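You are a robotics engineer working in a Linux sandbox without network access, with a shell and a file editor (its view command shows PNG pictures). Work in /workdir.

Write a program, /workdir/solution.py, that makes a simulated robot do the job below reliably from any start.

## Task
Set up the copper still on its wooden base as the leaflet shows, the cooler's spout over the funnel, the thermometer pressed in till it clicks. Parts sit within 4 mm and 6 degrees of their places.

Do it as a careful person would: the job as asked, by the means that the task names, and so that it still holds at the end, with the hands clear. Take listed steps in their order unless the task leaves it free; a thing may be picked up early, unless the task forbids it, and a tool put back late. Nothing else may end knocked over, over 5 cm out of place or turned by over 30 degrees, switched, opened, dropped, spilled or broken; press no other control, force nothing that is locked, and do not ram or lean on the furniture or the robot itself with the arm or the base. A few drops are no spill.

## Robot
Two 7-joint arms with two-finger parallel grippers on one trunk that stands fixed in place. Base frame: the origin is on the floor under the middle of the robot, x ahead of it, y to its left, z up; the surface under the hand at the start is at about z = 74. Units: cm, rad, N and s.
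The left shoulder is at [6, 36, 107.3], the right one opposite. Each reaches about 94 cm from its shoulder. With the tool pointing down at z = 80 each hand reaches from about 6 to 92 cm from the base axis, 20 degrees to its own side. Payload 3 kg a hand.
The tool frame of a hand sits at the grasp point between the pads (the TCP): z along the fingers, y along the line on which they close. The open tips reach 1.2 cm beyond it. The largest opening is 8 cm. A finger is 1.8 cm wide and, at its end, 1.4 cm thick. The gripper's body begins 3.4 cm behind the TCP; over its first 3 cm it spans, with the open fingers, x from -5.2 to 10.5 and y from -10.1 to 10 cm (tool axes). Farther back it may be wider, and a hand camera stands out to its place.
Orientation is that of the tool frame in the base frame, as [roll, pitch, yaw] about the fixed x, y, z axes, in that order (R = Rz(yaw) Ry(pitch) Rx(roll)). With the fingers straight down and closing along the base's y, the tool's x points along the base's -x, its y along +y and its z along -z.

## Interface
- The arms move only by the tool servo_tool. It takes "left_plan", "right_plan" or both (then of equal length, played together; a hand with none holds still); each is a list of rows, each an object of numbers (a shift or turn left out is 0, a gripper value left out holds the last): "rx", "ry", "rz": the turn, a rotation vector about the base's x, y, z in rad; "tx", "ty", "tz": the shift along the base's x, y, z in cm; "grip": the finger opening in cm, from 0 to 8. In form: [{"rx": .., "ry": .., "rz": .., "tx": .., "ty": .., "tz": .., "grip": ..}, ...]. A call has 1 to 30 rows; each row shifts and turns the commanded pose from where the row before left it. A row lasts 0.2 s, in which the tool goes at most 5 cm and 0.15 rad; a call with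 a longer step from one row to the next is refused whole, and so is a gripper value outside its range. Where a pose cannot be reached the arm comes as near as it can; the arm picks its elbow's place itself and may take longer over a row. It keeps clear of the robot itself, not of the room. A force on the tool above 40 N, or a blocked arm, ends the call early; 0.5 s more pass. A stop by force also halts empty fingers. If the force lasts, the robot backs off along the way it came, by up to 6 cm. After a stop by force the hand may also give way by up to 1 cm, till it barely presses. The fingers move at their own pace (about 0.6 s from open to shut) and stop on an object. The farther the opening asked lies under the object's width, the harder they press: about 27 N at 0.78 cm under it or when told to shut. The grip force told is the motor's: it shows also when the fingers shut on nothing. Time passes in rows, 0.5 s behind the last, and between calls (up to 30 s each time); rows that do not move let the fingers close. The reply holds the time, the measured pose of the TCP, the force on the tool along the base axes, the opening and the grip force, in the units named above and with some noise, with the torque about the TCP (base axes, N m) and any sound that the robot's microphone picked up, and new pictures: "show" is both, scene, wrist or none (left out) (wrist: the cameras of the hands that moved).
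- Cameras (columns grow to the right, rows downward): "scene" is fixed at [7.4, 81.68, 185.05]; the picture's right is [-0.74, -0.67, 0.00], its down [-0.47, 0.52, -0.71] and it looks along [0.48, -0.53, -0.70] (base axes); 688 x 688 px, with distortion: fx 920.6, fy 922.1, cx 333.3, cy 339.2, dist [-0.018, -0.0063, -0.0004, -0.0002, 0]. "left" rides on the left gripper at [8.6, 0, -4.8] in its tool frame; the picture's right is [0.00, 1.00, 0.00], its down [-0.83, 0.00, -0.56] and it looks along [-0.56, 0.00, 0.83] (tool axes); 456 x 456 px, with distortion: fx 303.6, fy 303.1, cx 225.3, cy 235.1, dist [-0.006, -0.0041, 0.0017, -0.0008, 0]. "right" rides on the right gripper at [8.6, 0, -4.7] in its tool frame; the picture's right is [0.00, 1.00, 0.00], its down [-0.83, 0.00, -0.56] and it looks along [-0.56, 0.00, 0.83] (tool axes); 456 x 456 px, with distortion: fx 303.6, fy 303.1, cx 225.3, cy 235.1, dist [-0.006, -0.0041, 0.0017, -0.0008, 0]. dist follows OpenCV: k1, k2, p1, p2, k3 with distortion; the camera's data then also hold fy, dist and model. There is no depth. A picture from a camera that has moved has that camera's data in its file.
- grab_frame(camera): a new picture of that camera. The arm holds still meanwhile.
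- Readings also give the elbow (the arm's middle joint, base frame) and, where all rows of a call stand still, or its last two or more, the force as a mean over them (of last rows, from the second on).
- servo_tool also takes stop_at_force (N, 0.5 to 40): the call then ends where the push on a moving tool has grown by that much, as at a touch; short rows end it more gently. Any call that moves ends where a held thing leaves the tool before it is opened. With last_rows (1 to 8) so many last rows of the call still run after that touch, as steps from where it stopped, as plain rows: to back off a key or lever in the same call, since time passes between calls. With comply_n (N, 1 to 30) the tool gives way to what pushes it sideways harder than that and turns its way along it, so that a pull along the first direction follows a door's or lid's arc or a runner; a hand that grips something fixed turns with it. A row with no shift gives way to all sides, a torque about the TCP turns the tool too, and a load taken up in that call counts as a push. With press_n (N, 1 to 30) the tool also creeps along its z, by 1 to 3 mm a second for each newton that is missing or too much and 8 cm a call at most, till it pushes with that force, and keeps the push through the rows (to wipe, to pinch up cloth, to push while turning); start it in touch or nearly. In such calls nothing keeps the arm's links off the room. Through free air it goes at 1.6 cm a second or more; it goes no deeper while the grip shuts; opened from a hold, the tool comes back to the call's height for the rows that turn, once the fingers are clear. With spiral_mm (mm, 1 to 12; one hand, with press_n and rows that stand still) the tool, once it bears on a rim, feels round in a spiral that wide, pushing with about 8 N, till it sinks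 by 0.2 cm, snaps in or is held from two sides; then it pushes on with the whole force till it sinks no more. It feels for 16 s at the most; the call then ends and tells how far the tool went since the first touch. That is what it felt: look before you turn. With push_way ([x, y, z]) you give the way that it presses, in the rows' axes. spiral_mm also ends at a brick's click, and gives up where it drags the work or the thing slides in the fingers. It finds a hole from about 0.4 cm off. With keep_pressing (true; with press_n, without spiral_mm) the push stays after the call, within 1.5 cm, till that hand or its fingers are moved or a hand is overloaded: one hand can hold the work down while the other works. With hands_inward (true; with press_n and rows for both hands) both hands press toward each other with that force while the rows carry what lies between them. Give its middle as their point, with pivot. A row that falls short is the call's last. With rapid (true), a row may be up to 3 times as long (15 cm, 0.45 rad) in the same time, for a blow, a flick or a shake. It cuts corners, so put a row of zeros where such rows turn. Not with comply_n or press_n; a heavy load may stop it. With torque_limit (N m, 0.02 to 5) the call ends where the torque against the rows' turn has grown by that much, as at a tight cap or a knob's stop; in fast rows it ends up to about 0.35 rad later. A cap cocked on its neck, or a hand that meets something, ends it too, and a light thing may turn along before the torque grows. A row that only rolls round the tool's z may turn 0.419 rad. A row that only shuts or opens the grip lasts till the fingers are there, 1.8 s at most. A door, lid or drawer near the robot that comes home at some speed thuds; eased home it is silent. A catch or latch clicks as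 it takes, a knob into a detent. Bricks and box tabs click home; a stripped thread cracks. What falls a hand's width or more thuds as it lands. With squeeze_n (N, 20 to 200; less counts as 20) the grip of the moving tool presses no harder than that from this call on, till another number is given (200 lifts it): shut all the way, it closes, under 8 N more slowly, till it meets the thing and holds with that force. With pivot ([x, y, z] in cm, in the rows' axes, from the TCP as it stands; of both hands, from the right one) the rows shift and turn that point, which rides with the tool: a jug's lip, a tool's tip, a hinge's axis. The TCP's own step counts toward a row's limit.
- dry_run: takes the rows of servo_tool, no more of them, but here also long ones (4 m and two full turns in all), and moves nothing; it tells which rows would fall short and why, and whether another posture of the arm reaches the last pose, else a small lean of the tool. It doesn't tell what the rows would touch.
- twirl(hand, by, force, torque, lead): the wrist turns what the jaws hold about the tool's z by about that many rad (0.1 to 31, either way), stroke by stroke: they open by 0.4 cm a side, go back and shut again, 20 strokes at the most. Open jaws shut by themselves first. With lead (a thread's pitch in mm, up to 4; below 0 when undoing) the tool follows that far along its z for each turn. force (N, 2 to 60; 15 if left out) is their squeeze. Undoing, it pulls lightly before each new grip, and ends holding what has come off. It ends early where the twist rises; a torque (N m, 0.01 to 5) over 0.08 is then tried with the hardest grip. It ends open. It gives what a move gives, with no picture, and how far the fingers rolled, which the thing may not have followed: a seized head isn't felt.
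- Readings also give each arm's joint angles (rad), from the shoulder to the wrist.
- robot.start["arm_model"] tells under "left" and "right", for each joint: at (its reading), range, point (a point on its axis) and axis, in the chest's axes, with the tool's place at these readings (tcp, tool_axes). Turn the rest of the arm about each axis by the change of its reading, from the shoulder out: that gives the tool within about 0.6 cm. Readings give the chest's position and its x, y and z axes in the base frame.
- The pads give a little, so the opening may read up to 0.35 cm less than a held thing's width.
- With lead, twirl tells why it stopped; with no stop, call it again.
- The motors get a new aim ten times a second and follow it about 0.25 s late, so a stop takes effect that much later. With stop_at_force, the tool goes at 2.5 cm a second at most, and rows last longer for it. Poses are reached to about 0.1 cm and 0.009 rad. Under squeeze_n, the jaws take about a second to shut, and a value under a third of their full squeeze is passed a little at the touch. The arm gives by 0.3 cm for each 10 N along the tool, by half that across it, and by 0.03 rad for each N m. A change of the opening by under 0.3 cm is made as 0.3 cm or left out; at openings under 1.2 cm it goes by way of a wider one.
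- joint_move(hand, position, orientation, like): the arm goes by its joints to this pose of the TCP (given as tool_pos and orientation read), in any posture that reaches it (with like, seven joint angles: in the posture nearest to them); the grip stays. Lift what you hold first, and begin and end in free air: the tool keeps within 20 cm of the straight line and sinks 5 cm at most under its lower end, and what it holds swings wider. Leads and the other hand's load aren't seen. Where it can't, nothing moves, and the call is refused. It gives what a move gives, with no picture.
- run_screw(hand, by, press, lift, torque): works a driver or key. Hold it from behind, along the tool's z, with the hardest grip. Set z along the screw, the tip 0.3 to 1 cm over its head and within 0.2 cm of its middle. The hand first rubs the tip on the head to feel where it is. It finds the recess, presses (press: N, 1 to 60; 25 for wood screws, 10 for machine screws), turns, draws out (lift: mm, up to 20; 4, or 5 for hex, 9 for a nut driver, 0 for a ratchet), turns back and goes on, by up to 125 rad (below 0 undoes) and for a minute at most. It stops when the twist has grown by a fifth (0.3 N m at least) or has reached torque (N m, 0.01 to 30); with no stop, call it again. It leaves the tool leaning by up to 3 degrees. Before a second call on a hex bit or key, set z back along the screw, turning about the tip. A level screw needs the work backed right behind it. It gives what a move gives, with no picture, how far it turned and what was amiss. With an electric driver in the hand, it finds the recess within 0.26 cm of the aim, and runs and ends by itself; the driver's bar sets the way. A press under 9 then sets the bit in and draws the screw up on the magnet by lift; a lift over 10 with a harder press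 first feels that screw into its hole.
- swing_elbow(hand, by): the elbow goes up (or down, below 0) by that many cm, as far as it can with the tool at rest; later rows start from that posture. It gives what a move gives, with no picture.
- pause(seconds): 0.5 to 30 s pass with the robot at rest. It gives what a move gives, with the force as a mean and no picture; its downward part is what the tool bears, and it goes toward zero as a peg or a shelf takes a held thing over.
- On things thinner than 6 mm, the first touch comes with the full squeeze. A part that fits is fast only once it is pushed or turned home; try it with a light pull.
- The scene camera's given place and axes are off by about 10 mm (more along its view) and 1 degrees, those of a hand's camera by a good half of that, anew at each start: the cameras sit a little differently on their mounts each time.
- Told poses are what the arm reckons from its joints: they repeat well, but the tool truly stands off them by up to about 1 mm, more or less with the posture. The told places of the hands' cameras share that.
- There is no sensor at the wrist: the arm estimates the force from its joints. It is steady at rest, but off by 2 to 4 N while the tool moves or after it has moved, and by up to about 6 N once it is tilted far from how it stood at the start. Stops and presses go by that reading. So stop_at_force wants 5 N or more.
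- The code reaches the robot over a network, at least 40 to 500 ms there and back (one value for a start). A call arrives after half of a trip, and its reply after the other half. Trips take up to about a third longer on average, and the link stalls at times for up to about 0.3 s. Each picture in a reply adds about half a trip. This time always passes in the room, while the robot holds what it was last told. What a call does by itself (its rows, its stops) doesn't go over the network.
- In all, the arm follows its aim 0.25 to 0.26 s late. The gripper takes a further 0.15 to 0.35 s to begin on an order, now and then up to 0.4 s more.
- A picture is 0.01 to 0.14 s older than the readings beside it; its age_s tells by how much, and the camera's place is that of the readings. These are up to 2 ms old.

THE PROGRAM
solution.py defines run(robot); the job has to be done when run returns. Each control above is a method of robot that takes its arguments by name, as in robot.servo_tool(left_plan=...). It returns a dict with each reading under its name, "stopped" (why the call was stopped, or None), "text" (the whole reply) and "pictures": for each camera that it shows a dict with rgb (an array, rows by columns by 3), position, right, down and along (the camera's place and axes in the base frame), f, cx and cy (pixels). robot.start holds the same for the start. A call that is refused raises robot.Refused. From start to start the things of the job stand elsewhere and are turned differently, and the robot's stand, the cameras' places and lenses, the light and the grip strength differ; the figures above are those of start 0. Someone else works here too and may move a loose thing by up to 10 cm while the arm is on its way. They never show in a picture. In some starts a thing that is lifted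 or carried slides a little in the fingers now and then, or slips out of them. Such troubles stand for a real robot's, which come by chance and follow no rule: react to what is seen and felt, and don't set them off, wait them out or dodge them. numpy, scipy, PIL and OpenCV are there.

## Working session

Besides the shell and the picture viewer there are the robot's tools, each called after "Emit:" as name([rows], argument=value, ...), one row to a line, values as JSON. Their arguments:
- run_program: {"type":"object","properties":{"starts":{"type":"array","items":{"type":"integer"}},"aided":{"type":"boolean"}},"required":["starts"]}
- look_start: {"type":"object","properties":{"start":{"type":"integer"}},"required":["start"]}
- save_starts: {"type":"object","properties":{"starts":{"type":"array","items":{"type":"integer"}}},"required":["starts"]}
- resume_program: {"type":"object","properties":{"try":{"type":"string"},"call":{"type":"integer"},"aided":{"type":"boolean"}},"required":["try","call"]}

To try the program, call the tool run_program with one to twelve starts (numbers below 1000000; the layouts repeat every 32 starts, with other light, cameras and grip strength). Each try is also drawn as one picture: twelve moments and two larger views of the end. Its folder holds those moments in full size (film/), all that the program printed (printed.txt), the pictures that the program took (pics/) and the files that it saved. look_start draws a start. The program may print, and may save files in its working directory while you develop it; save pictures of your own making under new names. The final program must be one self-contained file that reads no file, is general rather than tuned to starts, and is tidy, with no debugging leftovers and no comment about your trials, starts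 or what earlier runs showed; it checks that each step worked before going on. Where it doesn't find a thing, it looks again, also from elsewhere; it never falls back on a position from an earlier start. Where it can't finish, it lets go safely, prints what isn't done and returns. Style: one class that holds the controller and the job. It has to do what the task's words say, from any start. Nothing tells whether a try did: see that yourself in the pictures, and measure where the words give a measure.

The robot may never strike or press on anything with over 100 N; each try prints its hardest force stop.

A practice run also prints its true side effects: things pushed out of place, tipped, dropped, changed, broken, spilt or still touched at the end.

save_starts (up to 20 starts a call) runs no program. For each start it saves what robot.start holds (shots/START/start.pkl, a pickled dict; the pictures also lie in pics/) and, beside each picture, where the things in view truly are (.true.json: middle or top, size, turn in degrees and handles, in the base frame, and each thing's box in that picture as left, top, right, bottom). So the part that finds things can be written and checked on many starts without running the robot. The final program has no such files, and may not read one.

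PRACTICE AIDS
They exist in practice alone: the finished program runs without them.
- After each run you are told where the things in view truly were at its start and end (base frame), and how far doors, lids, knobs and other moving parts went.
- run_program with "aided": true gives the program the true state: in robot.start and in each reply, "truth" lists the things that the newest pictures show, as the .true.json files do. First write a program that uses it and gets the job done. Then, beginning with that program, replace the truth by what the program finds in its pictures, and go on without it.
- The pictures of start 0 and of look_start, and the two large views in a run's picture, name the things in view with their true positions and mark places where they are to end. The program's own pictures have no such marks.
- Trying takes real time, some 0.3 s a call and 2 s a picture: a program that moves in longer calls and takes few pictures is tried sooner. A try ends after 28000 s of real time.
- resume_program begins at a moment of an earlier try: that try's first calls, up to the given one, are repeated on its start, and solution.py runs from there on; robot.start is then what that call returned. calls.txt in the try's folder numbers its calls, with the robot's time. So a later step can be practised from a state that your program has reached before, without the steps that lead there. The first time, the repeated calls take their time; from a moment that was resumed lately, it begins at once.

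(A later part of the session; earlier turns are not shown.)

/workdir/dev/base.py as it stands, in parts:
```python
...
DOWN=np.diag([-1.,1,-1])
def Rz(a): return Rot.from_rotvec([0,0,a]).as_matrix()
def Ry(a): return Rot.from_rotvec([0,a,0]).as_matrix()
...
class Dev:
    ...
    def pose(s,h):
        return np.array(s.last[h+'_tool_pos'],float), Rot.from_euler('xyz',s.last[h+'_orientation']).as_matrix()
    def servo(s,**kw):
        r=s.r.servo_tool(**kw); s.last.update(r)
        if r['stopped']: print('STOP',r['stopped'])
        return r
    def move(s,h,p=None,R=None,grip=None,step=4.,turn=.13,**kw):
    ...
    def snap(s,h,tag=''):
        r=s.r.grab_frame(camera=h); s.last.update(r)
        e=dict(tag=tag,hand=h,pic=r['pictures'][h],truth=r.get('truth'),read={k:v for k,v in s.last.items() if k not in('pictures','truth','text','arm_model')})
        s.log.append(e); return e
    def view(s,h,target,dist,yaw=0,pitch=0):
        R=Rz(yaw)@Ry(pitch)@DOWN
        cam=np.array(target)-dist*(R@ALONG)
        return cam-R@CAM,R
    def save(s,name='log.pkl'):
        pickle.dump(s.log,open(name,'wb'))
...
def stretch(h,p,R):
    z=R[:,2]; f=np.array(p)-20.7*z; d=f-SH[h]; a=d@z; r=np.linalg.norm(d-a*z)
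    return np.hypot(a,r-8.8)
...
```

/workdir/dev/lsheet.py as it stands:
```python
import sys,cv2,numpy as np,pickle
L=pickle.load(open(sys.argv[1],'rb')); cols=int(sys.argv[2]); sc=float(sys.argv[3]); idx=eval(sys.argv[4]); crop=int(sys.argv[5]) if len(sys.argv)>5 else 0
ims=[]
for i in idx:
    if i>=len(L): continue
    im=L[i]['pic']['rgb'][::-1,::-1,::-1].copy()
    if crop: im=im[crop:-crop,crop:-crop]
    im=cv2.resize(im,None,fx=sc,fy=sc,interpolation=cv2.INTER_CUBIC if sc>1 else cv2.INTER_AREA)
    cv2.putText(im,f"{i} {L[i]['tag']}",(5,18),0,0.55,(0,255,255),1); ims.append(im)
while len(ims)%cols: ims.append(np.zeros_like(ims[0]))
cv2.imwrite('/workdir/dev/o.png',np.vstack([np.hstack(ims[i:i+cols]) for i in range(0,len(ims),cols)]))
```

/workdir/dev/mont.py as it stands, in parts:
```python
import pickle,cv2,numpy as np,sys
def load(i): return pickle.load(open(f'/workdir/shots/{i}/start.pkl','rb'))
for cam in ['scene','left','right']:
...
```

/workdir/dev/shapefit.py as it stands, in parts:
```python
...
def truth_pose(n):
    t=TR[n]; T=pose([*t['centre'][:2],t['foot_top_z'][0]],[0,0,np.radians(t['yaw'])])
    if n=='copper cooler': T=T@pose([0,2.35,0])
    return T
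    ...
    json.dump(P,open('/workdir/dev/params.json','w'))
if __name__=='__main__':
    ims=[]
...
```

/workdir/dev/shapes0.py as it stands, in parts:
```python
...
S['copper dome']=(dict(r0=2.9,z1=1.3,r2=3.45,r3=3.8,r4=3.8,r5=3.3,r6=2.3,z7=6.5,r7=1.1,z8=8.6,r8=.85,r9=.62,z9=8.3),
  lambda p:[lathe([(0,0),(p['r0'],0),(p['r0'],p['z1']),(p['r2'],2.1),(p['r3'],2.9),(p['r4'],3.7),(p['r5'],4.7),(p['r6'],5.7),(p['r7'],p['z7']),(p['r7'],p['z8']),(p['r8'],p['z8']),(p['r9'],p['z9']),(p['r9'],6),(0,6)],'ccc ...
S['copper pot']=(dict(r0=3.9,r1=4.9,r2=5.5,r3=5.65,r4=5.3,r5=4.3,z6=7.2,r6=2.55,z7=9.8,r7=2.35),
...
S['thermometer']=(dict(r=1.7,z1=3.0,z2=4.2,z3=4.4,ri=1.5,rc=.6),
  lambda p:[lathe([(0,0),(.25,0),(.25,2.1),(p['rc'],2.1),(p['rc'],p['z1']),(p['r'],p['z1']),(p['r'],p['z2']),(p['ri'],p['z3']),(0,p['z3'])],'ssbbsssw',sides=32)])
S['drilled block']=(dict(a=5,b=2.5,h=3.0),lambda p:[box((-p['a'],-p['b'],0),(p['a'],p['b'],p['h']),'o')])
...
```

View /workdir/dev/o.png

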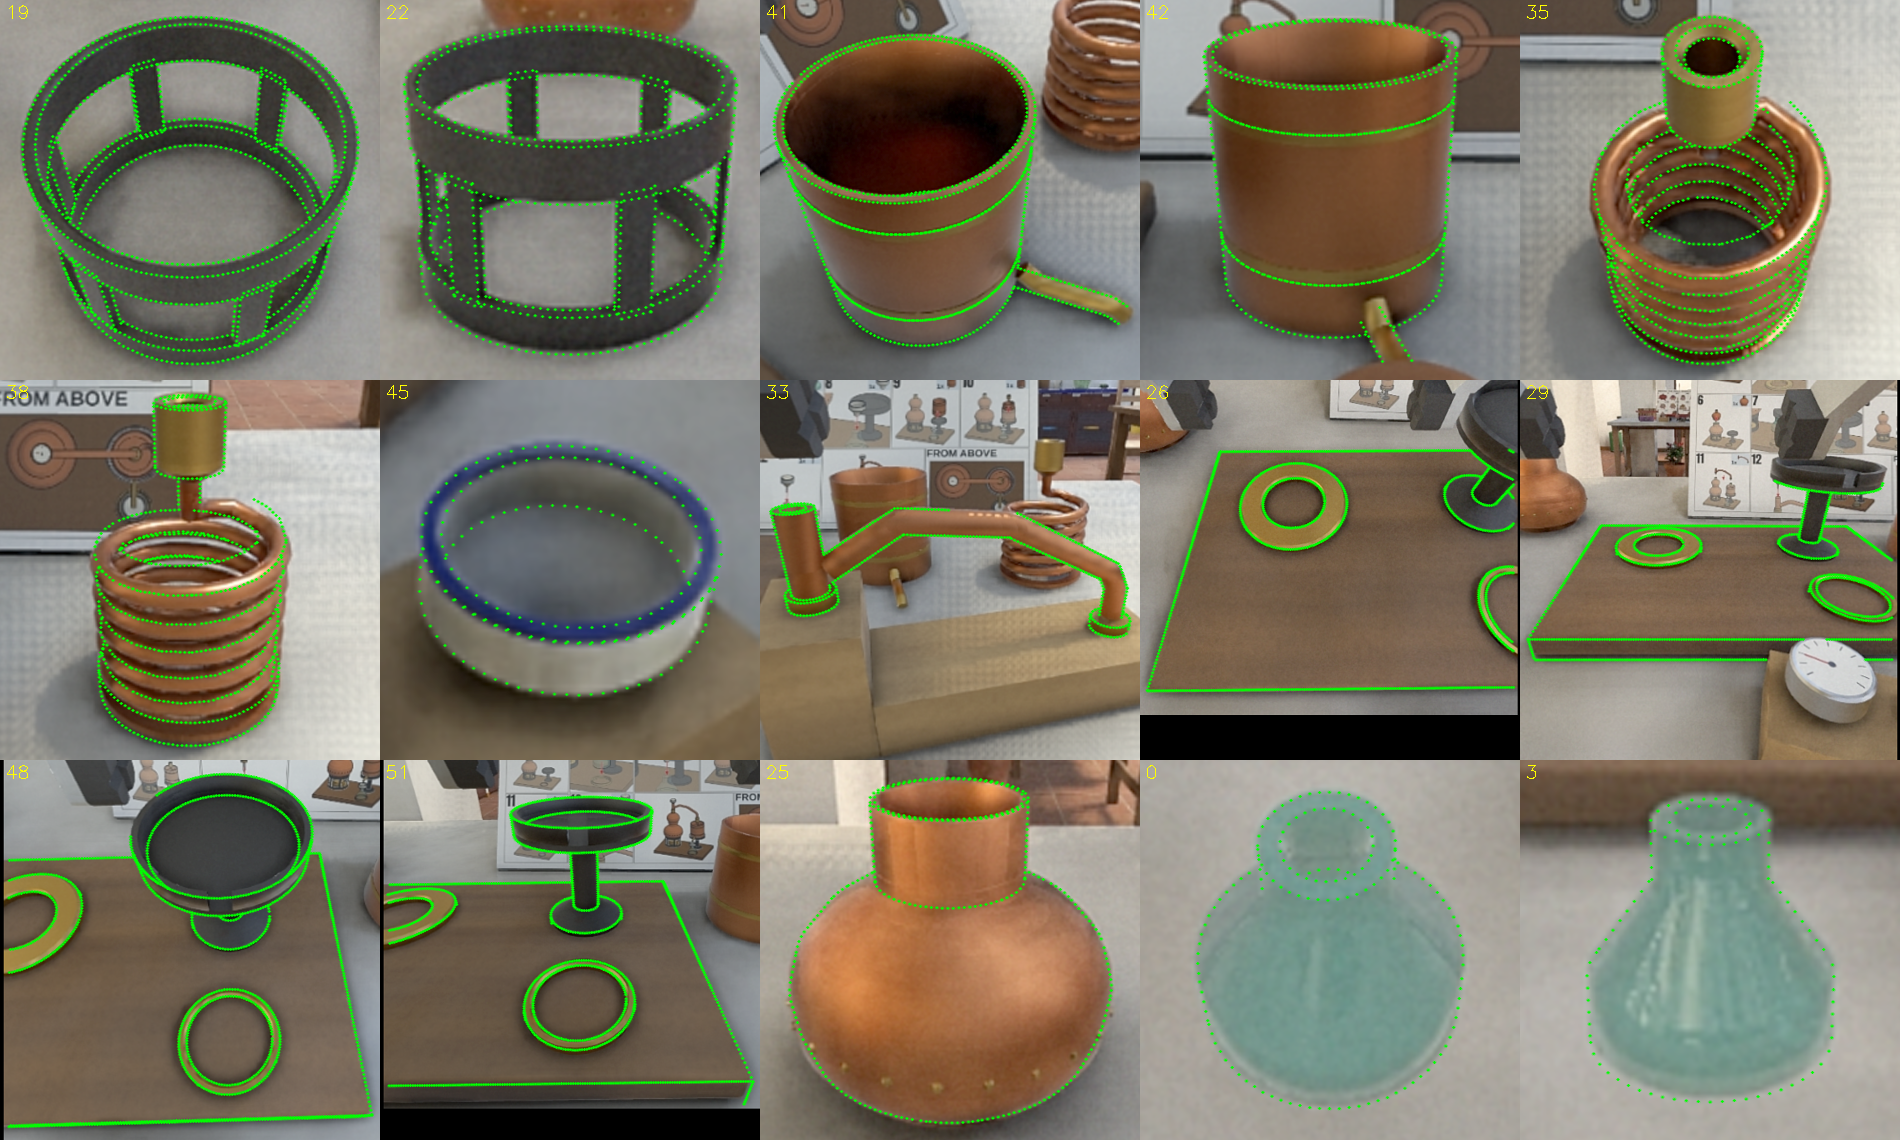

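```bash
cd /workdir; cat dev/base.py > solution.py; cat >> solution.py <<'E'
def run(robot):
    d=Dev(robot); h='left'
    def show(t): print(t,d.last['time_s'],d.last[h+'_tool_pos'],d.last[h+'_orientation'],d.last[h+'_force'])
    R=Rz(-.3)@Ry(-.4)@DOWN
    d.move(h,[80,14,95],R); show('m')
    for i in range(3): d.last.update(robot.pause(seconds=.5)); show('p')
    for i in range(2): d.servo(left_plan=[{}]); show('z')
    for s in (.05,.05,-.05,.1,-.1,-.2,.2):
        d.servo(left_plan=[{'tx':s,'tz':s}]); show(s)
    for i in range(3): d.move(h,[80,14,95],R)
    r=d.servo(left_plan=[{'tz':-.2}]*10,stop_at_force=5); print(r['text']); print([k for k in r])
    r=robot.dry_run(left_plan=[{'tx':5},{'tx':15},{'tx':-30}]); print(r)
    r=robot.dry_run(left_plan=[{'tx':-5},{'rz':1}]); print(r)
    for tilt in (.6,.7,.8):
      for x in (93,94,95,96):
        p=np.array([x,26,90]); R=Rz(-.11)@Ry(-tilt)@DOWN
        p0,R0=d.pose(h); row=dict(zip(['tx','ty','tz','rx','ry','rz'],map(float,np.r_[p-p0,Rot.from_matrix(R@R0.T).as_rotvec()])))
        print(tilt,x,round(stretch(h,p,R),2),robot.dry_run(left_plan=[row])['text'][:150])
    d.move(h,[60,8,100],DOWN,grip=3.)
    for tgt,yaw,pitch in (([60,8,105],np.pi/2,-.75),([60,8,105],.9,-.75)):
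        p,R=d.view('right',tgt,32,yaw,pitch); d.move('right',p,R); d.snap('right','hand')
    d.move(h,[60,8,100],Rz(-np.pi/2)@DOWN,grip=3.)
    p,R=d.view('right',[60,8,105],28,np.pi/2,-.75); d.move('right',p,R); d.snap('right','hand')
    d.snap('left')
    d.save()
E
```

```text
(no output)
```

Emit:
run_program(starts=[3])

```text
start 3: the program ran to its end; ended at 36 s after 40 calls; force stops 0; side effects: none; picture: runs/006_start3/film.png
truly, at the start (base frame, cm): still base middle [78.5, 4.3, 79.2], turned -90.0 degrees; spirit burner middle [60.4, 28.3, 75.9], turned -73.0 degrees; stove ring middle [72.1, 28.9, 77.1], turned -97.0 degrees; copper pot middle [93.6, 28.4, 78.9], turned -78.0 degrees; rosemary sieve middle [60.5, 39.5, 77.4], turned -93.0 degrees; copper dome middle [77.4, 43.0, 78.3], turned -110.0 degrees; small flask middle [59.3, 12.1, 76.3], turned -110.0 degrees; small funnel middle [62.4, -2.0, 77.3], turned -107.0 degrees; copper cooler middle [81.7, -18.7, 78.2], turned -73.0 degrees; copper coil middle [82.7, -31.9, 79.6], turned -63.0 degrees; swan neck pipe middle [67.0, -26.0, 80.2], turned -76.0 degrees; thermometer middle [63.9, 3.2, 77.1], turned -107.0 degrees; pipe holder middle [67.0, -26.0, 77.3], turned -76.0 degrees; drilled block middle [63.2, 0.6, 75.5], turned -107.0 degrees
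truly, at the end (base frame, cm): still base middle [78.5, 4.3, 79.2], turned -90.0 degrees; spirit burner middle [60.4, 28.3, 75.9], turned -73.0 degrees; stove ring middle [72.1, 28.9, 77.1], turned -97.0 degrees; copper pot middle [93.6, 28.4, 78.9], turned -78.0 degrees; rosemary sieve middle [60.5, 39.5, 77.4], turned -93.0 degrees; copper dome middle [77.4, 43.0, 78.3], turned -110.0 degrees; small flask middle [59.3, 12.1, 76.3], turned -110.0 degrees; small funnel middle [62.4, -2.0, 77.3], turned -107.0 degrees; copper cooler middle [81.7, -18.7, 78.2], turned -73.0 degrees; copper coil middle [82.7, -31.9, 79.6], turned -63.0 degrees; swan neck pipe middle [67.0, -26.0, 80.2], turned -76.0 degrees; thermometer middle [63.9, 3.2, 77.1], turned -107.0 degrees; drilled block middle [63.2, 0.6, 75.5], turned -107.0 degrees; pipe holder middle [67.0, -26.0, 77.3], turned -76.0 degrees
ce: [0.8, 1.2, 0.7]
left_moment: [-0.01, 0.17, -0.05]
left_gripper_width: 8.02
left_grip_force: 0.2
left_joint angles: [0.194, 0.679, 0.11, 1.587, -0.124, 0.482, 0.063]
left_elbow: [31.5, 30.1, 126.79]
right_tool_pos: [56.59, -25.66, 108.87]
right_orientation: [-3.142, 0.0, 3.141]
right_force: [-1.2, 0.9, 0.8]
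right_moment: [-0.09, -0.26, -0.01]
right_gripper_width: 8.02
right_grip_force: 0.1
right_joint angles: [0.101, -0.106, 0.098, 2.147, 0.012, 1.101, 0.192]
right_elbow: [10.72, -34.71, 139.61]
left joints allow a turn about the tool's z of: [4.189, -2.618]
chest position: [0.02, -0.01, 107.3]
chest axes: [[1.0, 0.0, 0.0], [0.0, 1.0, 0.0], [0.0, 0.0, 1.0]]
['stopped', 'text', 'time_s', 'left_tool_pos', 'left_orientation', 'left_force', 'left_moment', 'left_gripper_width', 'left_grip_force', 'left_joint angles', 'left_elbow', 'right_tool_pos', 'right_orientation', 'right_force', 'right_moment', 'right_gripper_width', 'right_grip_force', 'right_joint angles', 'right_elbow', "left joints allow a turn about the tool's z of", 'chest position', 'chest axes', 'pictures']
{'stopped': None, 'text': 'left hand would fall short: row 2, 3 (row 2: the arm is stretched; short by 8.7 cm and 0.0 rad; another posture of the arm reaches the last pose)', 'left hand would fall short': 'row 2, 3 (row 2: the arm is stretched; short by 8.7 cm and 0.0 rad; another posture of the arm reaches the last pose)', 'pictures': {}}
{'stopped': None, 'text': 'every row is in reach', 'every row is in reach': '', 'pictures': {}}
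0.6 93 68.82 every row is in reach
0.6 94 69.81 every row is in reach
0.6 95 70.8 every row is in reach
0.6 96 71.79 every row is in reach
0.7 93 67.88 every row is in reach
0.7 94 68.87 every row is in reach
0.7 95 69.86 every row is in reach
0.7 96 70.85 every row is in reach
0.8 93 67.22 every row is in reach
0.8 94 68.21 every row is in reach
0.8 95 69.19 every row is in reach
0.8 96 70.18 every row is in reach
left move [ 60.   8. 100.] err [ 0.04 -0.07  0.02] [ 0.002 -0.001 -0.001] F [0.2, -0.9, 0.9] w 3.04 t 24.3
right move [ 60.   -13.67 114.48] err [-0.04  0.05 -0.01] [ 0.002 -0.003  0.003] F [1.1, -0.3, -2.1] w 8.02 t 27.8
right move [ 46.53  -8.98 114.48] err [-0.03  0.01 -0.02] [-0.002  0.002 -0.003] F [0.0, 0.7, -0.6] w 8.02 t 30.1
left move [ 60.   8. 100.] err [ 0.01 -0.02  0.04] [-0.     0.002  0.   ] F [0.5, -0.4, 0.7] w 3.04 t 33.7
right move [ 60.    -9.77 113.59] err [-0.02  0.02  0.01] [-0.003  0.004  0.001] F [-0.1, 0.3, -0.9] w 8.02 t 35.6
```

```bash
cd /workdir; cat runs/006_start3/printed.txt | cut -c1-700; python3 dev/lsheet.py runs/006_start3/log.pkl 4 1 "range(4)"
```

```text
left move [80. 14. 95.] err [-0.03  0.    0.02] [ 0.004  0.001 -0.002] F [0.2, -0.9, 1.3] w 8.02 t 2.3
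m 2.3 [79.97, 14.0, 95.02] [3.138, 0.398, 2.838] [0.2, -0.9, 1.3]
p 3.5 [79.95, 14.01, 95.0] [3.138, 0.4, 2.84] [0.8, -0.7, 1.0]
p 4.7 [79.95, 14.01, 95.0] [3.138, 0.4, 2.84] [0.7, -0.7, 1.0]
p 5.9 [79.95, 14.01, 95.0] [3.138, 0.4, 2.84] [0.8, -0.8, 1.0]
z 6.8 [79.95, 14.01, 95.0] [3.138, 0.4, 2.84] [0.8, -0.8, 0.9]
z 7.7 [79.95, 14.01, 95.0] [3.138, 0.4, 2.84] [0.7, -0.8, 0.9]
0.05 8.6 [80.06, 14.04, 94.97] [3.138, 0.4, 2.84] [1.0, -0.8, 1.0]
0.05 9.5 [80.09, 14.04, 95.1] [3.138, 0.4, 2.84] [1.7, -0.7, 0.6]
-0.05 10.4 [80.07, 14.0, 95.09] [3.138, 0.4, 2.84] [2.1, -0.8, 0.6]
0.1 11.3 [80.07, 14.01, 95.09] [3.138, 0.4, 2.84] [2.0, -0.7, 0.7]
-0.1 12.2 [80.07, 14.01, 95.09] [3.138, 0.4, 2.84] [2.0, -0.6, 0.6]
-0.2 13.1 [79.85, 14.03, 94.88] [3.138, 0.401, 2.84] [2.2, 0.1, 0.8]
0.2 14.1 [80.0, 14.06, 95.06] [3.138, 0.4, 2.84] [2.0, -0.1, -0.1]
left move [80. 14. 95.] err [ 0.03 -0.02  0.01] [ 0.003 -0.001 -0.   ] F [2.0, 0.2, 0.3] w 8.02 t 15.1
left move [80. 14. 95.] err [ 0.    0.01 -0.08] [-0.009  0.003 -0.001] F [2.4, -0.2, 0.7] w 8.02 t 16.0
left move [80. 14. 95.] err [-0.01  0.    0.04] [ 0.003 -0.001 -0.   ] F [1.6, 0.0, 1.3] w 8.02 t 16.9
time_s: 19.7
left_tool_pos: [80.0, 14.01, 93.05]
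left_orientation: [3.138, 0.4, 2.84]
left_force: [0.8, 1.2, 0.7]
left_moment: [-0.01, 0.17, -0.05]
left_gripper_width: 8.02
left_grip_force: 0.2
left_joint angles: [0.194, 0.679, 0.11, 1.587, -0.124, 0.482, 0.063]
left_elbow: [31.5, 30.1, 126.79]
right_tool_pos: [56.59, -25.66, 108.87]
right_orientation: [-3.142, 0.0, 3.141]
right_force: [-1.2, 0.9, 0.8]
right_moment: [-0.09, -0.26, -0.01]
right_gripper_width: 8.02
right_grip_force: 0.1
right_joint angles: [0.101, -0.106, 0.098, 2.147, 0.012, 1.101, 0.192]
right_elbow: [10.72, -34.71, 139.61]
left joints allow a turn about the tool's z of: [4.189, -2.618]
chest position: [0.02, -0.01, 107.3]
chest axes: [[1.0, 0.0, 0.0], [0.0, 1.0, 0.0], [0.0, 0.0, 1.0]]
['stopped', 'text', 'time_s', 'left_tool_pos', 'left_orientation', 'left_force', 'left_moment', 'left_gripper_width', 'left_grip_force', 'left_joint angles', 'left_elbow', 'right_tool_pos', 'right_orientation', 'right_force', 'right_moment', 'right_gripper_width', 'right_grip_force', 'right_joint angles', 'right_elbow', "left joints allow a turn about the tool's z of", 'chest position', 'chest axes', 'pictures']
{'stopped': None, 'text': 'left hand would fall short: row 2, 3 (row 2: the arm is stretched; short by 8.7 cm and 0.0 rad; another posture of the arm reaches the last pose)', 'left hand would fall short': 'row 2, 3 (row 2: the arm is stretched; short by 8.7 cm and 0.0 rad; another posture of the arm reaches the last pose)', 'pictures': {}}
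{'stopped': None, 'text': 'every row is in reach', 'every row is in reach': '', 'pictures': {}}
0.6 93 68.82 every row is in reach
0.6 94 69.81 every row is in reach
0.6 95 70.8 every row is in reach
0.6 96 71.79 every row is in reach
0.7 93 67.88 every row is in reach
0.7 94 68.87 every row is in reach
0.7 95 69.86 every row is in reach
0.7 96 70.85 every row is in reach
0.8 93 67.22 every row is in reach
0.8 94 68.21 every row is in reach
0.8 95 69.19 every row is in reach
0.8 96 70.18 every row is in reach
left move [ 60.   8. 100.] err [ 0.04 -0.07  0.02] [ 0.002 -0.001 -0.001] F [0.2, -0.9, 0.9] w 3.04 t 24.3
right move [ 60.   -13.67 114.48] err [-0.04  0.05 -0.01] [ 0.002 -0.003  0.003] F [1.1, -0.3, -2.1] w 8.02 t 27.8
right move [ 46.53  -8.98 114.48] err [-0.03  0.01 -0.02] [-0.002  0.002 -0.003] F [0.0, 0.7, -0.6] w 8.02 t 30.1
left move [ 60.   8. 100.] err [ 0.01 -0.02  0.04] [-0.     0.002  0.   ] F [0.5, -0.4, 0.7] w 3.04 t 33.7
right move [ 60.    -9.77 113.59] err [-0.02  0.02  0.01] [-0.003  0.004  0.001] F [-0.1, 0.3, -0.9] w 8.02 t 35.6
```

View /workdir/dev/o.png

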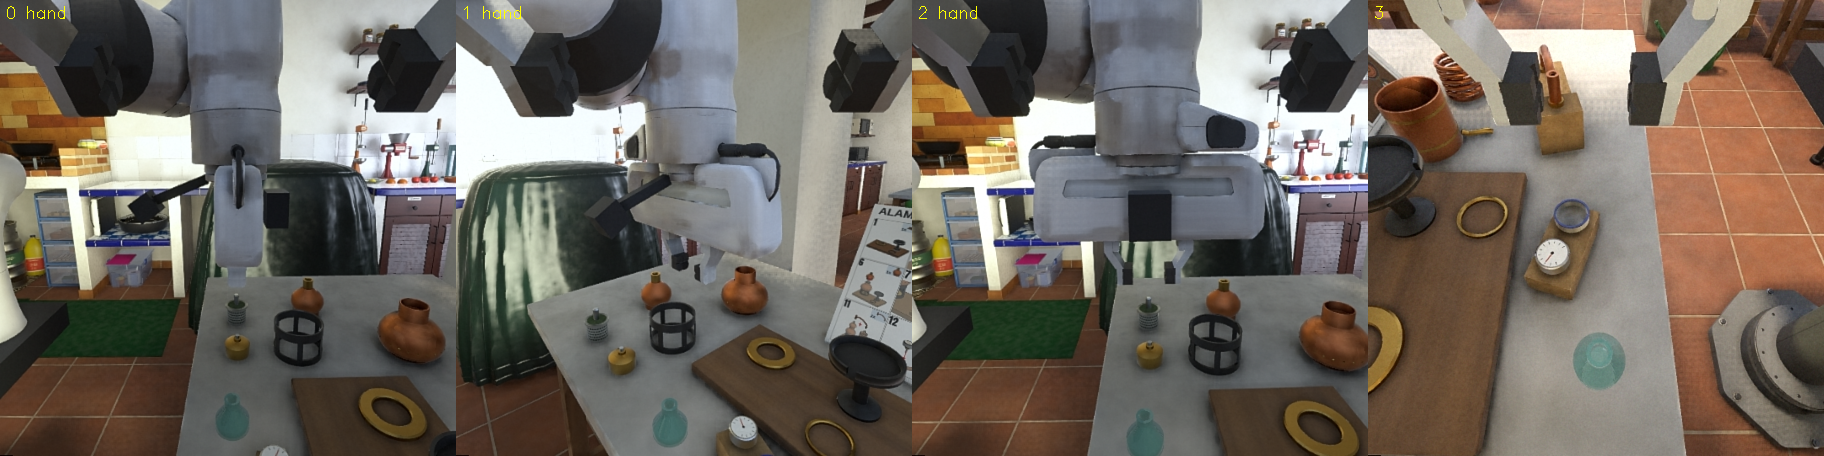

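```bash
cd /workdir/dev; mkdir -p src; cat > src/10_head.py <<'E'
"""Set up the copper still on its wooden base, in the order of the leaflet.

Every thing has a small 3-D model. The hand cameras find it by colour, then fit the model's outline
to the edges in the pictures; the same fit calibrates the cameras. Units: cm, rad, N.
"""
from types import SimpleNamespace as Record

import cv2
import numpy as np
from scipy.spatial import cKDTree
from scipy.spatial.transform import Rotation


# ---------------------------------------------------------------- poses (4 x 4 matrices)

def pose(shift=(0, 0, 0), turn=(0, 0, 0)):
    T = np.eye(4)
    T[:3, :3] = cv2.Rodrigues(np.array(turn, float))[0]
    T[:3, 3] = shift
    return T


def spin(angle):
    return pose(turn=(0, 0, angle))


def inverse(T):
    out = np.eye(4)
    out[:3, :3] = T[:3, :3].T
    out[:3, 3] = -T[:3, :3].T @ T[:3, 3]
    return out


def apply(T, points):
    return np.asarray(points, float) @ T[:3, :3].T + T[:3, 3]


def raised(T, height):
    return pose((0, 0, height)) @ T


def difference(start, end):
    """The shift and the turn, about the base axes, that lead from one pose to another."""
    return end[:3, 3] - start[:3, 3], Rotation.from_matrix(end[:3, :3] @ start[:3, :3].T).as_rotvec()


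def heading(T):
    return np.arctan2(T[1, 0], T[0, 0])


def lean(T):
    return np.arccos(np.clip(T[2, 2], -1, 1))


def wrap(angle, period=2 * np.pi):
    return (angle + period / 2) % period - period / 2


def unit(v):
    return v / (np.linalg.norm(v, axis=-1, keepdims=True) + 1e-12)


E
cat > src/20_models.py <<'E'
# ---------------------------------------------------------------- models of the things

def skin(rings, paints, crease=0.6):
    """Faces and edges of a surface through rings of points; one paint letter for each band."""
    count, sides = rings.shape[:2]
    paints = np.array(list(paints.ljust(count - 1, paints[-1])))
    onward = np.roll(rings, -1, axis=1)
    a, b, c, d = rings[:-1], onward[:-1], onward[1:], rings[1:]
    normal = unit(np.cross(c - a, d - b))
    beside = np.roll(normal, 1, axis=1)
    closed = np.allclose(rings[0], rings[-1])
    below = np.concatenate([normal[-1:] if closed else normal[:1], normal])
    above = np.concatenate([normal, normal[-1:]])
    sharp = (below * above).sum(-1) < np.cos(crease)
    sharp[1:-1] |= (paints[1:] != paints[:-1])[:, None]
    last = count - closed

    def flat(*arrays):
        return np.concatenate([array.reshape(-1, *array.shape[2:]) for array in arrays])

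    return dict(faces=flat(np.stack([a, b, c], 2), np.stack([a, c, d], 2)), normals=flat(normal, normal),
                paints=np.tile(np.repeat(paints, sides), 2),
                start=flat(rings[:last], a), end=flat(onward[:last], d),
                side1=flat(below[:last], beside), side2=flat(above[:last], normal),
                sharp=flat(sharp[:last], (beside * normal).sum(-1) < 0.2))


def circle(sides):
    """A polygon whose mean radius is 1."""
    angle = np.arange(sides) * 2 * np.pi / sides
    return np.array([np.cos(angle), np.sin(angle)]) * (1 + 3.3 / sides ** 2)


def lathe(profile, paints, at=(0, 0, 0)):
    """A body of revolution; its (radius, height) profile runs up the outside."""
    radius, height = np.array(profile, float).T
    cos, sin = circle(int(np.clip(8 * round(radius.max() + 1.7), 16, 48)))
    rings = np.stack([np.outer(radius, cos), np.outer(radius, sin), np.outer(height, np.ones_like(cos))], -1)
    return skin(rings + at, paints)


def tube(path, radius, paint, across, sides=12):
    path = np.array(path, float)
    steps = unit(np.diff(path, axis=0))
    along = unit(np.r_[steps[:1], steps[1:] + steps[:-1], steps[-1:]])
    u = unit(np.cross(across, along))
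    cos, sin = radius * circle(sides)[..., None]
    return skin(path[:, None] + u[:, None] * cos + np.cross(along, u)[:, None] * sin, paint, crease=2)


def box(low, high, paint, T=np.eye(4)):
    (x0, y0, z0), (x1, y1, z1) = low, high
    corners = np.array([[x0, y0], [x1, y0], [x1, y1], [x0, y1]])
    middle = np.tile(corners.mean(0), (4, 1))
    levels = (middle, z0), (corners, z0), (corners, z1), (middle, z1)
    return skin(apply(T, [np.c_[xy, np.full(4, z)] for xy, z in levels]), paint)


def solid(*pieces):
    """Joins pieces into one shape, with evenly spread points on its surface."""
    shape = Record(**{key: np.concatenate([piece[key] for piece in pieces]) for key in pieces[0]})
    a, b, c = shape.faces.transpose(1, 0, 2)
    area = np.linalg.norm(np.cross(b - a, c - a), axis=1) / 2
    random = np.random.default_rng(0)
    count = int(max(600, 5 * area.sum()))
    face = random.choice(len(area), count, p=area / area.sum())
    shape.spots = (shape.faces[face] * random.dirichlet((1, 1, 1), count)[..., None]).sum(1)
    shape.spot_normals, shape.spot_paints = shape.normals[face], shape.paints[face]
    shape.faces, shape.normals = shape.faces[area > 1e-6], shape.normals[area > 1e-6]
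    shape.middle = (shape.spots.min(0) + shape.spots.max(0)) / 2
    shape.radius = np.linalg.norm(shape.spots - shape.middle, axis=1).max()
    return shape


def coil_path():
    angle = np.linspace(-11 * np.pi, 0, 100)
    helix = np.c_[3.0 * np.cos(angle), 3.0 * np.sin(angle), 6.75 + 1.08 * angle / (2 * np.pi)]
    return np.r_[helix, [(1.8, 0.6, 7.2), (0.4, 0.2, 7.6), (0, 0, 8.0)]]


# Paints: b brass, c copper, d dark wood, g green, k black, o light wood, s steel, t teal, u blue, w white.
SHAPES = dict(
    base=solid(
        box((-15, -9.5, 0), (15, 9.5, 1.8), "d"),
        lathe([(4.22, 1.8), (4.22, 2.45), (2.48, 2.45), (2.48, 1.8)], "b", at=(-7.5, 3, 0)),
        lathe([(2.89, 1.8), (2.89, 2.4), (2.46, 2.4), (2.46, 1.8)], "b", at=(7.5, -5.5, 0)),
        lathe([(2.8, 1.8), (2.8, 2.35), (0.96, 3.1), (0.96, 9.1), (4.6, 9.1), (4.6, 10.5), (4.3, 10.5),
               (4.07, 9.42), (0, 9.42)], "k", at=(7.5, 3, 0))),
    burner=solid(lathe([(0, 0), (2.4, 0), (2.4, 2.1), (0.7, 2.78), (0.7, 3.3), (0.39, 3.3), (0.39, 3.87),
                        (0, 3.87)], "bbbbbw")),
    stove=solid(
        lathe([(4.32, 0), (4.66, 0), (4.66, 1.2), (4.32, 1.2), (4.32, 0)], "k"),
        lathe([(4.32, 4.6), (4.66, 4.6), (4.66, 6.2), (4.32, 6.2), (4.32, 4.6)], "k"),
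        *(box((4.35, -0.48, 1.1), (4.63, 0.48, 4.7), "k", spin(k * np.pi / 3)) for k in range(6))),
    pot=solid(lathe([(0, 0), (3.77, 0), (5.0, 1.2), (5.47, 2.4), (5.6, 3.6), (5.22, 4.9), (4.22, 6.1), (2.48, 7.2),
                     (2.48, 9.8), (2.33, 9.8), (2.33, 6), (0, 6)], "c")),
    sieve=solid(lathe([(0, 0), (2.0, 0), (2.0, 4.2), (2.48, 4.2), (2.48, 4.38), (1.97, 4.38), (0.6, 4.5),
                       (0.6, 6.65), (0.38, 6.85), (0, 6.85)], "sssssgs")),
    dome=solid(lathe([(0, 0), (2.88, 0), (2.88, 1.5), (3.43, 2.1), (3.75, 2.9), (3.75, 3.7), (3.3, 4.7), (2.15, 5.7),
                      (1.15, 6.44), (1.15, 8.6), (0.83, 8.6), (0.64, 8.38), (0.64, 6), (0, 6)], "ccccccccbbbk")),
    flask=solid(lathe([(0, 0), (2.4, 0), (2.4, 1.47), (1.1, 3.42), (1.1, 4.65), (0.75, 4.65), (0.75, 3), (0, 3)],
                      "t")),
    funnel=solid(lathe([(0, 0), (0.4, 0), (0.5, 1), (1.9, 1.9), (1.93, 2.75), (1.93, 2.85), (1.68, 2.85), (1.68, 2.0),
                        (0, 1)], "wwwwuuw")),
    cooler=solid(
        lathe([(0, 0), (4, 0), (4, 8.48), (3.75, 8.48), (3.75, 0.3), (0, 0.3)], "c"),
        tube([(0, -3.9, 0.77), (0, -7.9, 0.69), (0, -8.5, 0.32)], 0.37, "b", across=(1, 0, 0))),
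    coil=solid(
        tube(coil_path(), 0.42, "c", across=(0, 0.02, 1), sides=8),
        lathe([(0, 0), (3.56, 0), (3.56, 0.4), (0, 0.4)], "c"),
        lathe([(0.38, 7.8), (0.38, 9.0), (1.15, 9.0), (1.15, 11.17), (0.83, 11.17), (0.64, 10.94), (0.64, 9.4),
               (0, 9.4)], "cbbbbk")),
    pipe=solid(
        lathe([(0, 3.6), (0.55, 3.6), (0.55, 5.0), (1.04, 5.0), (1.04, 5.6), (0.79, 5.6), (0.79, 9.2), (0.49, 9.2),
               (0.31, 8.92), (0.31, 7), (0, 7)], "bbbbbccck", at=(-7.5, 0, 0)),
        lathe([(0, 0), (0.55, 0), (0.55, 1.4), (1.04, 1.4), (1.04, 2.0), (0, 2.0)], "b", at=(7.5, 0, 0)),
        tube([(-6.84, 0, 6.46), (-3.48, 0, 8.38), (1.53, 0, 7.8), (6.99, 0, 4.84), (7.5, 0, 3.77), (7.5, 0, 1.9)],
             0.57, "c", across=(0, 1, 0))),
    thermometer=solid(lathe([(0, 0), (0.25, 0), (0.25, 2.1), (0.64, 2.1), (0.64, 3.05), (1.69, 3.05), (1.69, 4.25),
                             (1.49, 4.44), (0, 4.44)], "ssbbsssw")),
    holder=solid(box((-9.8, -3.2, 0), (-5.5, 3.2, 6.58), "o"), box((-5.5, -3.2, 0), (9.8, 3.2, 2.96), "o")),
    block=solid(box((-5, -2.5, 0), (5, 2.5, 3), "o")),
)


E
cat > src/30_pictures.py <<'E'
# ---------------------------------------------------------------- pictures

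def make_view(picture):
    """An undistorted picture with its colour gradients and the camera's told pose."""
    lens = np.array([[picture["f"], 0, picture["cx"]], [0, picture.get("fy", picture["f"]), picture["cy"]], [0, 0, 1]])
    distortion = np.array(picture.get("dist", np.zeros(5)), float)
    rgb = cv2.undistort(np.ascontiguousarray(picture["rgb"]), lens, distortion)
    told = pose(picture["position"])
    told[:3, :3] = Rotation.from_matrix(np.array([picture[k] for k in ("right", "down", "along")]).T).as_matrix()
    lab = cv2.cvtColor(rgb.astype(np.float32) / 255, cv2.COLOR_RGB2Lab) * np.float32([1, 1.3, 1.3])
    lab = cv2.GaussianBlur(lab, (0, 0), 0.7)
    gx, gy = cv2.Scharr(lab, -1, 1, 0, scale=1 / 32), cv2.Scharr(lab, -1, 0, 1, scale=1 / 32)
    return Record(rgb=rgb, told=told, focal=np.diag(lens)[:2], centre=lens[:2, 2], size=np.array(rgb.shape[1::-1]),
                  gx=gx, gy=gy)


def project(view, points):
    return points[..., :2] / np.maximum(points[..., 2:], 0.1) * view.focal + view.centre


def inside(view, pixels):
    return ((pixels > 4) & (pixels < view.size - 5)).all(-1)


def sample(image, pixels):
    """The image at a 2-D array of pixels."""
    chunks = [pixels[k:k + 30000].astype(np.float32) for k in range(0, len(pixels), 30000)]
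    return np.concatenate([cv2.remap(image, chunk, None, cv2.INTER_LINEAR) for chunk in chunks])


def unhidden(points, bodies):
    """Which points no body hides; the points and the (shape, pose) pairs are in the camera's frame."""
    clear = np.ones(len(points), bool)
    if not len(points):
        return clear
    rays = points[:, :2] / points[:, 2:]
    for shape, T in bodies:
        middle = apply(T, shape.middle)
        nearest = np.clip(points @ middle / (points ** 2).sum(1), 0, 1)[:, None] * points
        behind = np.flatnonzero(clear & (np.linalg.norm(nearest - middle, axis=1) < shape.radius + 0.3))
        if not len(behind):
            continue
        facing = ((inverse(T)[:3, 3] - shape.faces[:, 0]) * shape.normals).sum(1) > 1e-3
        faces = apply(T, shape.faces[facing])
        flat = faces[..., :2] / np.maximum(faces[..., 2:], 1e-3)
        faces = faces[(flat.max(1) > rays[behind].min(0)).all(1) & (flat.min(1) < rays[behind].max(0)).all(1)]
        dual = np.cross(faces[:, [1, 2, 0]], faces[:, [2, 0, 1]])
        dual /= (dual[:, 0] * faces[:, 0]).sum(1)[:, None, None] + 1e-12
        u, v, w = np.einsum("fki,pi->kfp", dual.astype(np.float32), points[behind].astype(np.float32), optimize=True)
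        clear[behind] = ~((u > 0) & (v > 0) & (w > 0) & (u + v + w > 1 + 0.15 / points[behind, 2])).any(0)
    return clear


def outline(view, shape, T, others=(), spacing=4.0):
    """Evenly spaced points on the visible silhouette and creases of a shape, posed in the camera's frame."""
    to_eye = inverse(T)[:3, 3] - shape.start
    front1, front2 = (to_eye * shape.side1).sum(1) > 0, (to_eye * shape.side2).sum(1) > 0
    drawn = np.flatnonzero((front1 != front2) | (shape.sharp & front1))
    a, b = apply(T, shape.start[drawn]), apply(T, shape.end[drawn])
    stroke = project(view, b) - project(view, a)
    length = np.linalg.norm(stroke, axis=1) * (np.minimum(a[:, 2], b[:, 2]) > 1.5)
    total = np.cumsum(length)
    marks = np.arange(spacing / 2, length.sum() - 1e-6, spacing)
    edge = np.searchsorted(total, marks)
    points = b[edge] + ((total[edge] - marks) / length[edge])[:, None] * (a - b)[edge]
    keep = np.flatnonzero(inside(view, project(view, points)))
    keep = keep[unhidden(points[keep], [*others, (shape, T)])]
    return Record(points=apply(inverse(T), points[keep]), pixels=project(view, points[keep]),
                  normals=unit(stroke[edge[keep]])[:, ::-1] * [1, -1])


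def edge_strength(view, pixels, normals, smear=(0,)):
    """How strong the colour gradient is across an outline, and how much (0 to 1) it looks like that edge."""
    normals = normals.astype(np.float32)
    nx, ny = normals[..., :1], normals[..., 1:]
    gx, gy = (np.mean([sample(g, pixels + shift * normals[..., ::-1] * [1, -1]) for shift in smear], axis=0)
              for g in (view.gx, view.gy))
    across = np.linalg.norm(gx * nx + gy * ny, axis=-1)
    merit = np.maximum(across - 1.5 * np.linalg.norm(gx * ny - gy * nx, axis=-1) - 0.4, 0)
    return across, merit / (merit + 2)


def match(view, line, reach):
    """For each point of an outline: the offset along its normal to the likeliest edge, and that edge's merit."""
    offsets = np.arange(-reach - 0.5, reach + 0.51, 0.5)
    normals = line.normals[:, None]
    strength, merit = edge_strength(view, line.pixels[:, None] + offsets[:, None] * normals, normals, (-1.2, 0, 1.2))
    before, here, after = strength[:, :-2], strength[:, 1:-1], strength[:, 2:]
    merit = merit[:, 1:-1] * (here >= before) * (here > after)
    best = np.arange(len(merit)), (merit * np.exp(-(offsets[1:-1] / reach) ** 2)).argmax(1)
    fraction = (before[best] - after[best]) / np.minimum(before[best] - 2 * here[best] + after[best], -1e-6)
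    return offsets[1:-1][best[1]] + 0.25 * np.clip(fraction, -1, 1), merit[best]


E
cat src/10_head.py src/20_models.py src/30_pictures.py > lib0.py
cat > colstat.py <<'E'
from lib0 import *
import pickle,json
from collections import defaultdict
np.set_printoptions(suppress=True,precision=2,linewidth=160)
NAMES={'still base':'base','spirit burner':'burner','stove ring':'stove','copper pot':'pot','rosemary sieve':'sieve','copper dome':'dome','small flask':'flask','small funnel':'funnel','copper cooler':'cooler','copper coil':'coil','swan neck pipe':'pipe','thermometer':'thermometer','pipe holder':'holder','drilled block':'block'}
def truth_poses(things):
    out={}
    for t in things:
        if t['name'] not in NAMES: continue
        n=NAMES[t['name']]; T=pose([*t['centre'][:2],t['foot_top_z'][0]],[0,0,np.radians(t['yaw'])])
        out[n]=T@pose([0,2.35,0]) if n=='cooler' else T
    return out
FING=solid(box((-1.8,3.0,-5),(1.8,9,1.8),'k'),box((-1.8,-9,-5),(1.8,-3.0,1.8),'k'))
NOM=np.eye(4); NOM[:3,:3]=np.array([[0,1,0],[-.8268,0,-.5625],[-.5625,0,.8268]]).T; NOM[:3,3]=[8.6,0,-4.8]
if __name__=='__main__':
  from scipy.optimize import minimize
  D=defaultdict(list); CAMS={}
  for i in range(32):
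    s=pickle.load(open(f'/workdir/shots/{i}/start.pkl','rb')); AT=truth_poses(json.load(open(f'/workdir/shots/{i}/pics/000_scene.true.json'))['things'])
    for h in('left','right'):
        v=make_view(s['pictures'][h]); cam=v.told.copy()
        def bodies(cam,n): return [(SHAPES[m],inverse(cam)@AT[m]) for m in AT if m!=n]+[(FING,inverse(NOM))]
        Ls={n:outline(v,SHAPES[n],inverse(cam)@AT[n],bodies(cam,n),9) for n in AT}
        P=np.concatenate([apply(inverse(cam)@AT[n],l.points) for n,l in Ls.items()]); N=np.concatenate([l.normals for l in Ls.values()])
        if len(P)<60: continue
        g=np.stack(np.meshgrid(np.arange(-1.8,1.81,.15),np.arange(-1.8,1.81,.15),np.arange(-1.5,1.6,.5)),-1).reshape(-1,3)
        sc=edge_strength(v,project(v,P[None]-g[:,None]),N[None])[1].mean(1); cam=cam@pose(g[sc.argmax()])
        for reach in(4,3,2):
            Ls={n:outline(v,SHAPES[n],inverse(cam)@AT[n],bodies(cam,n),5) for n in AT}
            P=np.concatenate([apply(inverse(cam)@AT[n],l.points) for n,l in Ls.items()]); l=Record(normals=np.concatenate([l.normals for l in Ls.values()]),pixels=project(v,P))
            o,w=match(v,l,reach)
            from scipy.optimize import least_squares
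            x=least_squares(lambda x:np.sqrt(w)*(((project(v,apply(inverse(pose(x[:3],x[3:])),P))-l.pixels)*l.normals).sum(1)-o),np.zeros(6),loss='cauchy',f_scale=.7).x
            cam=cam@pose(x[:3],x[3:])
        CAMS[i,h]=cam
        lg=np.log(cv2.GaussianBlur(v.rgb.astype(np.float32),(0,0),.8)+4)
        tb=np.c_[np.random.uniform(56,100,1500),np.random.uniform(-38,55,1500),np.full(1500,74)]
        p=apply(inverse(cam),tb); k=inside(v,project(v,p))&(p[:,2]>1); p=p[k]; p=p[unhidden(p,bodies(cam,None))]
        c=sample(lg,project(v,p)[None])[0]; ref=np.median(c,0)
        f=lambda c:np.c_[c[:,0]-c[:,1],c[:,2]-c[:,1],c.mean(1)]
        D['table'].append(f(c-ref)[:150]); D['ref'].append(f(ref[None]))
        for n in AT:
            sh=SHAPES[n]; T=inverse(cam)@AT[n]; p=apply(T,sh.spots[:600]); nn=sh.spot_normals[:600]@T[:3,:3].T
            k=np.flatnonzero(inside(v,project(v,p))&(p[:,2]>1)&((nn*unit(p)).sum(1)<-.35)); k=k[unhidden(p[k],bodies(cam,None))]
            if len(k)<10: continue
            c=f(sample(lg,project(v,p[k])[None])[0]-ref)
            for q in set(sh.spot_paints[k]): D[q+' '+n].append(c[sh.spot_paints[k]==q])
  pickle.dump(CAMS,open('cams.pkl','wb')); pickle.dump(dict(D),open('cols.pkl','wb'))
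  for k in sorted(D):
    a=np.concatenate(D[k]); m=np.array([np.median(x,0) for x in D[k]]); print(f'{k:15s}',len(D[k]),'RG',np.percentile(a[:,0],[10,50,90]),'BG',np.percentile(a[:,1],[10,50,90]),'L',np.percentile(a[:,2],[10,50,90]),'| med',m.min(0),m.max(0))
E
time python3 colstat.py
```

```text
b base          61 RG [0.18 0.25 0.37] BG [-0.82 -0.64 -0.49] L [-1.23 -0.66 -0.31] | med [ 0.18 -0.79 -1.19] [ 0.38 -0.51 -0.24]
b burner        31 RG [0.11 0.21 0.3 ] BG [-0.83 -0.62 -0.25] L [-0.7  -0.4  -0.01] | med [ 0.18 -0.69 -0.55] [ 0.25 -0.54  0.25]
b coil          19 RG [0.11 0.27 0.33] BG [-0.86 -0.65 -0.23] L [-0.91 -0.69 -0.12] | med [ 0.16 -0.73 -0.8 ] [ 0.3  -0.3  -0.26]
b cooler        32 RG [0.16 0.23 0.32] BG [-0.65 -0.52 -0.4 ] L [-0.77 -0.5  -0.22] | med [ 0.15 -0.61 -0.75] [ 0.28 -0.43 -0.4 ]
b dome          17 RG [0.17 0.28 0.39] BG [-0.8  -0.67 -0.33] L [-0.95 -0.73 -0.37] | med [ 0.26 -0.75 -0.85] [ 0.31 -0.62 -0.63]
b pipe          32 RG [0.22 0.31 0.46] BG [-0.94 -0.65 -0.5 ] L [-1.17 -0.72 -0.22] | med [ 0.22 -0.73 -0.92] [ 0.35 -0.52 -0.01]
c coil          28 RG [0.34 0.53 0.68] BG [-0.65 -0.45 -0.22] L [-1.39 -0.97 -0.37] | med [ 0.48 -0.52 -1.12] [ 0.57 -0.38 -0.79]
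c cooler        32 RG [0.33 0.53 1.27] BG [-0.72 -0.5  -0.2 ] L [-2.58 -0.92 -0.67] | med [ 0.51 -0.62 -1.57] [ 0.69 -0.35 -0.81]
c dome          30 RG [0.38 0.5  0.58] BG [-0.65 -0.46 -0.26] L [-0.88 -0.66 -0.3 ] | med [ 0.46 -0.5  -1.03] [ 0.54 -0.35 -0.52]
c pipe          32 RG [0.37 0.52 0.69] BG [-0.89 -0.49 -0.3 ] L [-1.01 -0.52 -0.12] | med [ 0.44 -0.58 -0.67] [ 0.56 -0.41 -0.34]
c pot           31 RG [0.4  0.53 0.67] BG [-0.69 -0.49 -0.3 ] L [-1.2  -0.71 -0.21] | med [ 0.5  -0.53 -0.82] [ 0.57 -0.44 -0.57]
d base          63 RG [0.21 0.24 0.27] BG [-0.3  -0.24 -0.18] L [-0.94 -0.65 -0.5 ] | med [ 0.2  -0.29 -0.77] [ 0.27 -0.21 -0.47]
g sieve         31 RG [-0.19 -0.16 -0.08] BG [-0.37 -0.31 -0.2 ] L [-1.02 -0.83 -0.66] | med [-0.19 -0.37 -0.92] [-0.11 -0.27 -0.73]
k base          43 RG [-0.03  0.02  0.13] BG [-0.14 -0.01  0.07] L [-1.79 -1.29 -0.93] | med [-0.05 -0.29 -1.43] [ 0.28  0.08 -0.97]
k coil          12 RG [0.19 0.37 0.64] BG [-1.5  -0.82 -0.54] L [-1.97 -1.48 -0.67] | med [ 0.2  -1.56 -2.15] [ 0.64 -0.52 -0.7 ]
k dome          16 RG [0.31 0.44 0.65] BG [-0.99 -0.73 -0.46] L [-2.92 -2.41 -1.26] | med [ 0.27 -0.99 -2.97] [ 0.73 -0.44 -1.26]
k pipe          14 RG [0.68 0.84 1.12] BG [-0.84 -0.67 -0.53] L [-1.99 -1.51 -1.22] | med [ 0.63 -1.01 -2.28] [ 1.38 -0.52 -1.13]
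k stove         31 RG [-0.03 -0.    0.03] BG [-0.02  0.01  0.05] L [-1.42 -1.13 -0.81] | med [-0.02 -0.01 -1.21] [ 0.02  0.05 -1.04]
o block         55 RG [0.15 0.21 0.28] BG [-0.46 -0.33 -0.2 ] L [-0.84 -0.53 -0.31] | med [ 0.14 -0.54 -0.98] [ 0.3  -0.25 -0.25]
o holder        32 RG [0.16 0.2  0.25] BG [-0.39 -0.34 -0.28] L [-0.61 -0.29 -0.14] | med [ 0.17 -0.36 -0.38] [ 0.21 -0.3  -0.2 ]
ref             63 RG [-0.02  0.03  0.06] BG [-0.07 -0.03  0.02] L [4.72 4.95 5.11] | med [-0.05 -0.16  4.47] [0.12 0.05 5.21]
s sieve         31 RG [-0.06 -0.01  0.04] BG [-0.14 -0.04  0.  ] L [-0.61 -0.35 -0.17] | med [-0.04 -0.11 -0.45] [ 0.04 -0.   -0.26]
s thermometer   43 RG [-0.01  0.06  0.18] BG [-0.28 -0.07  0.02] L [-0.6  -0.18  0.2 ] | med [ 0.02 -0.36 -0.72] [ 0.2  -0.02  0.44]
t flask         42 RG [-0.37 -0.27 -0.12] BG [-0.07 -0.04 -0.  ] L [-0.2  -0.06  0.1 ] | med [-0.36 -0.12 -0.26] [-0.17  0.    0.23]
table           63 RG [-0.02  0.    0.03] BG [-0.04  0.    0.03] L [-0.37 -0.    0.15] | med [-0.01 -0.02 -0.04] [0.02 0.03 0.02]
u funnel        37 RG [-0.04 -0.    0.07] BG [0.13 0.25 0.39] L [-0.75 -0.55 -0.17] | med [-0.05  0.13 -0.75] [ 0.04  0.42 -0.38]
w burner        31 RG [0.   0.07 0.15] BG [-0.32 -0.12 -0.01] L [-0.42 -0.05  0.22] | med [-0.01 -0.4  -0.45] [0.18 0.01 0.76]
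w funnel        37 RG [-0.05 -0.01  0.04] BG [-0.03  0.04  0.15] L [-0.62 -0.34  0.02] | med [-0.04 -0.09 -0.61] [0.09 0.08 0.05]
w thermometer   40 RG [-0.03 -0.02  0.01] BG [-0.02  0.01  0.03] L [0.19 0.33 0.47] | med [-0.05 -0.03  0.21] [0.02 0.05 0.78]
real	0m27.486s
user	0m39.209s
sys	0m2.225s
```

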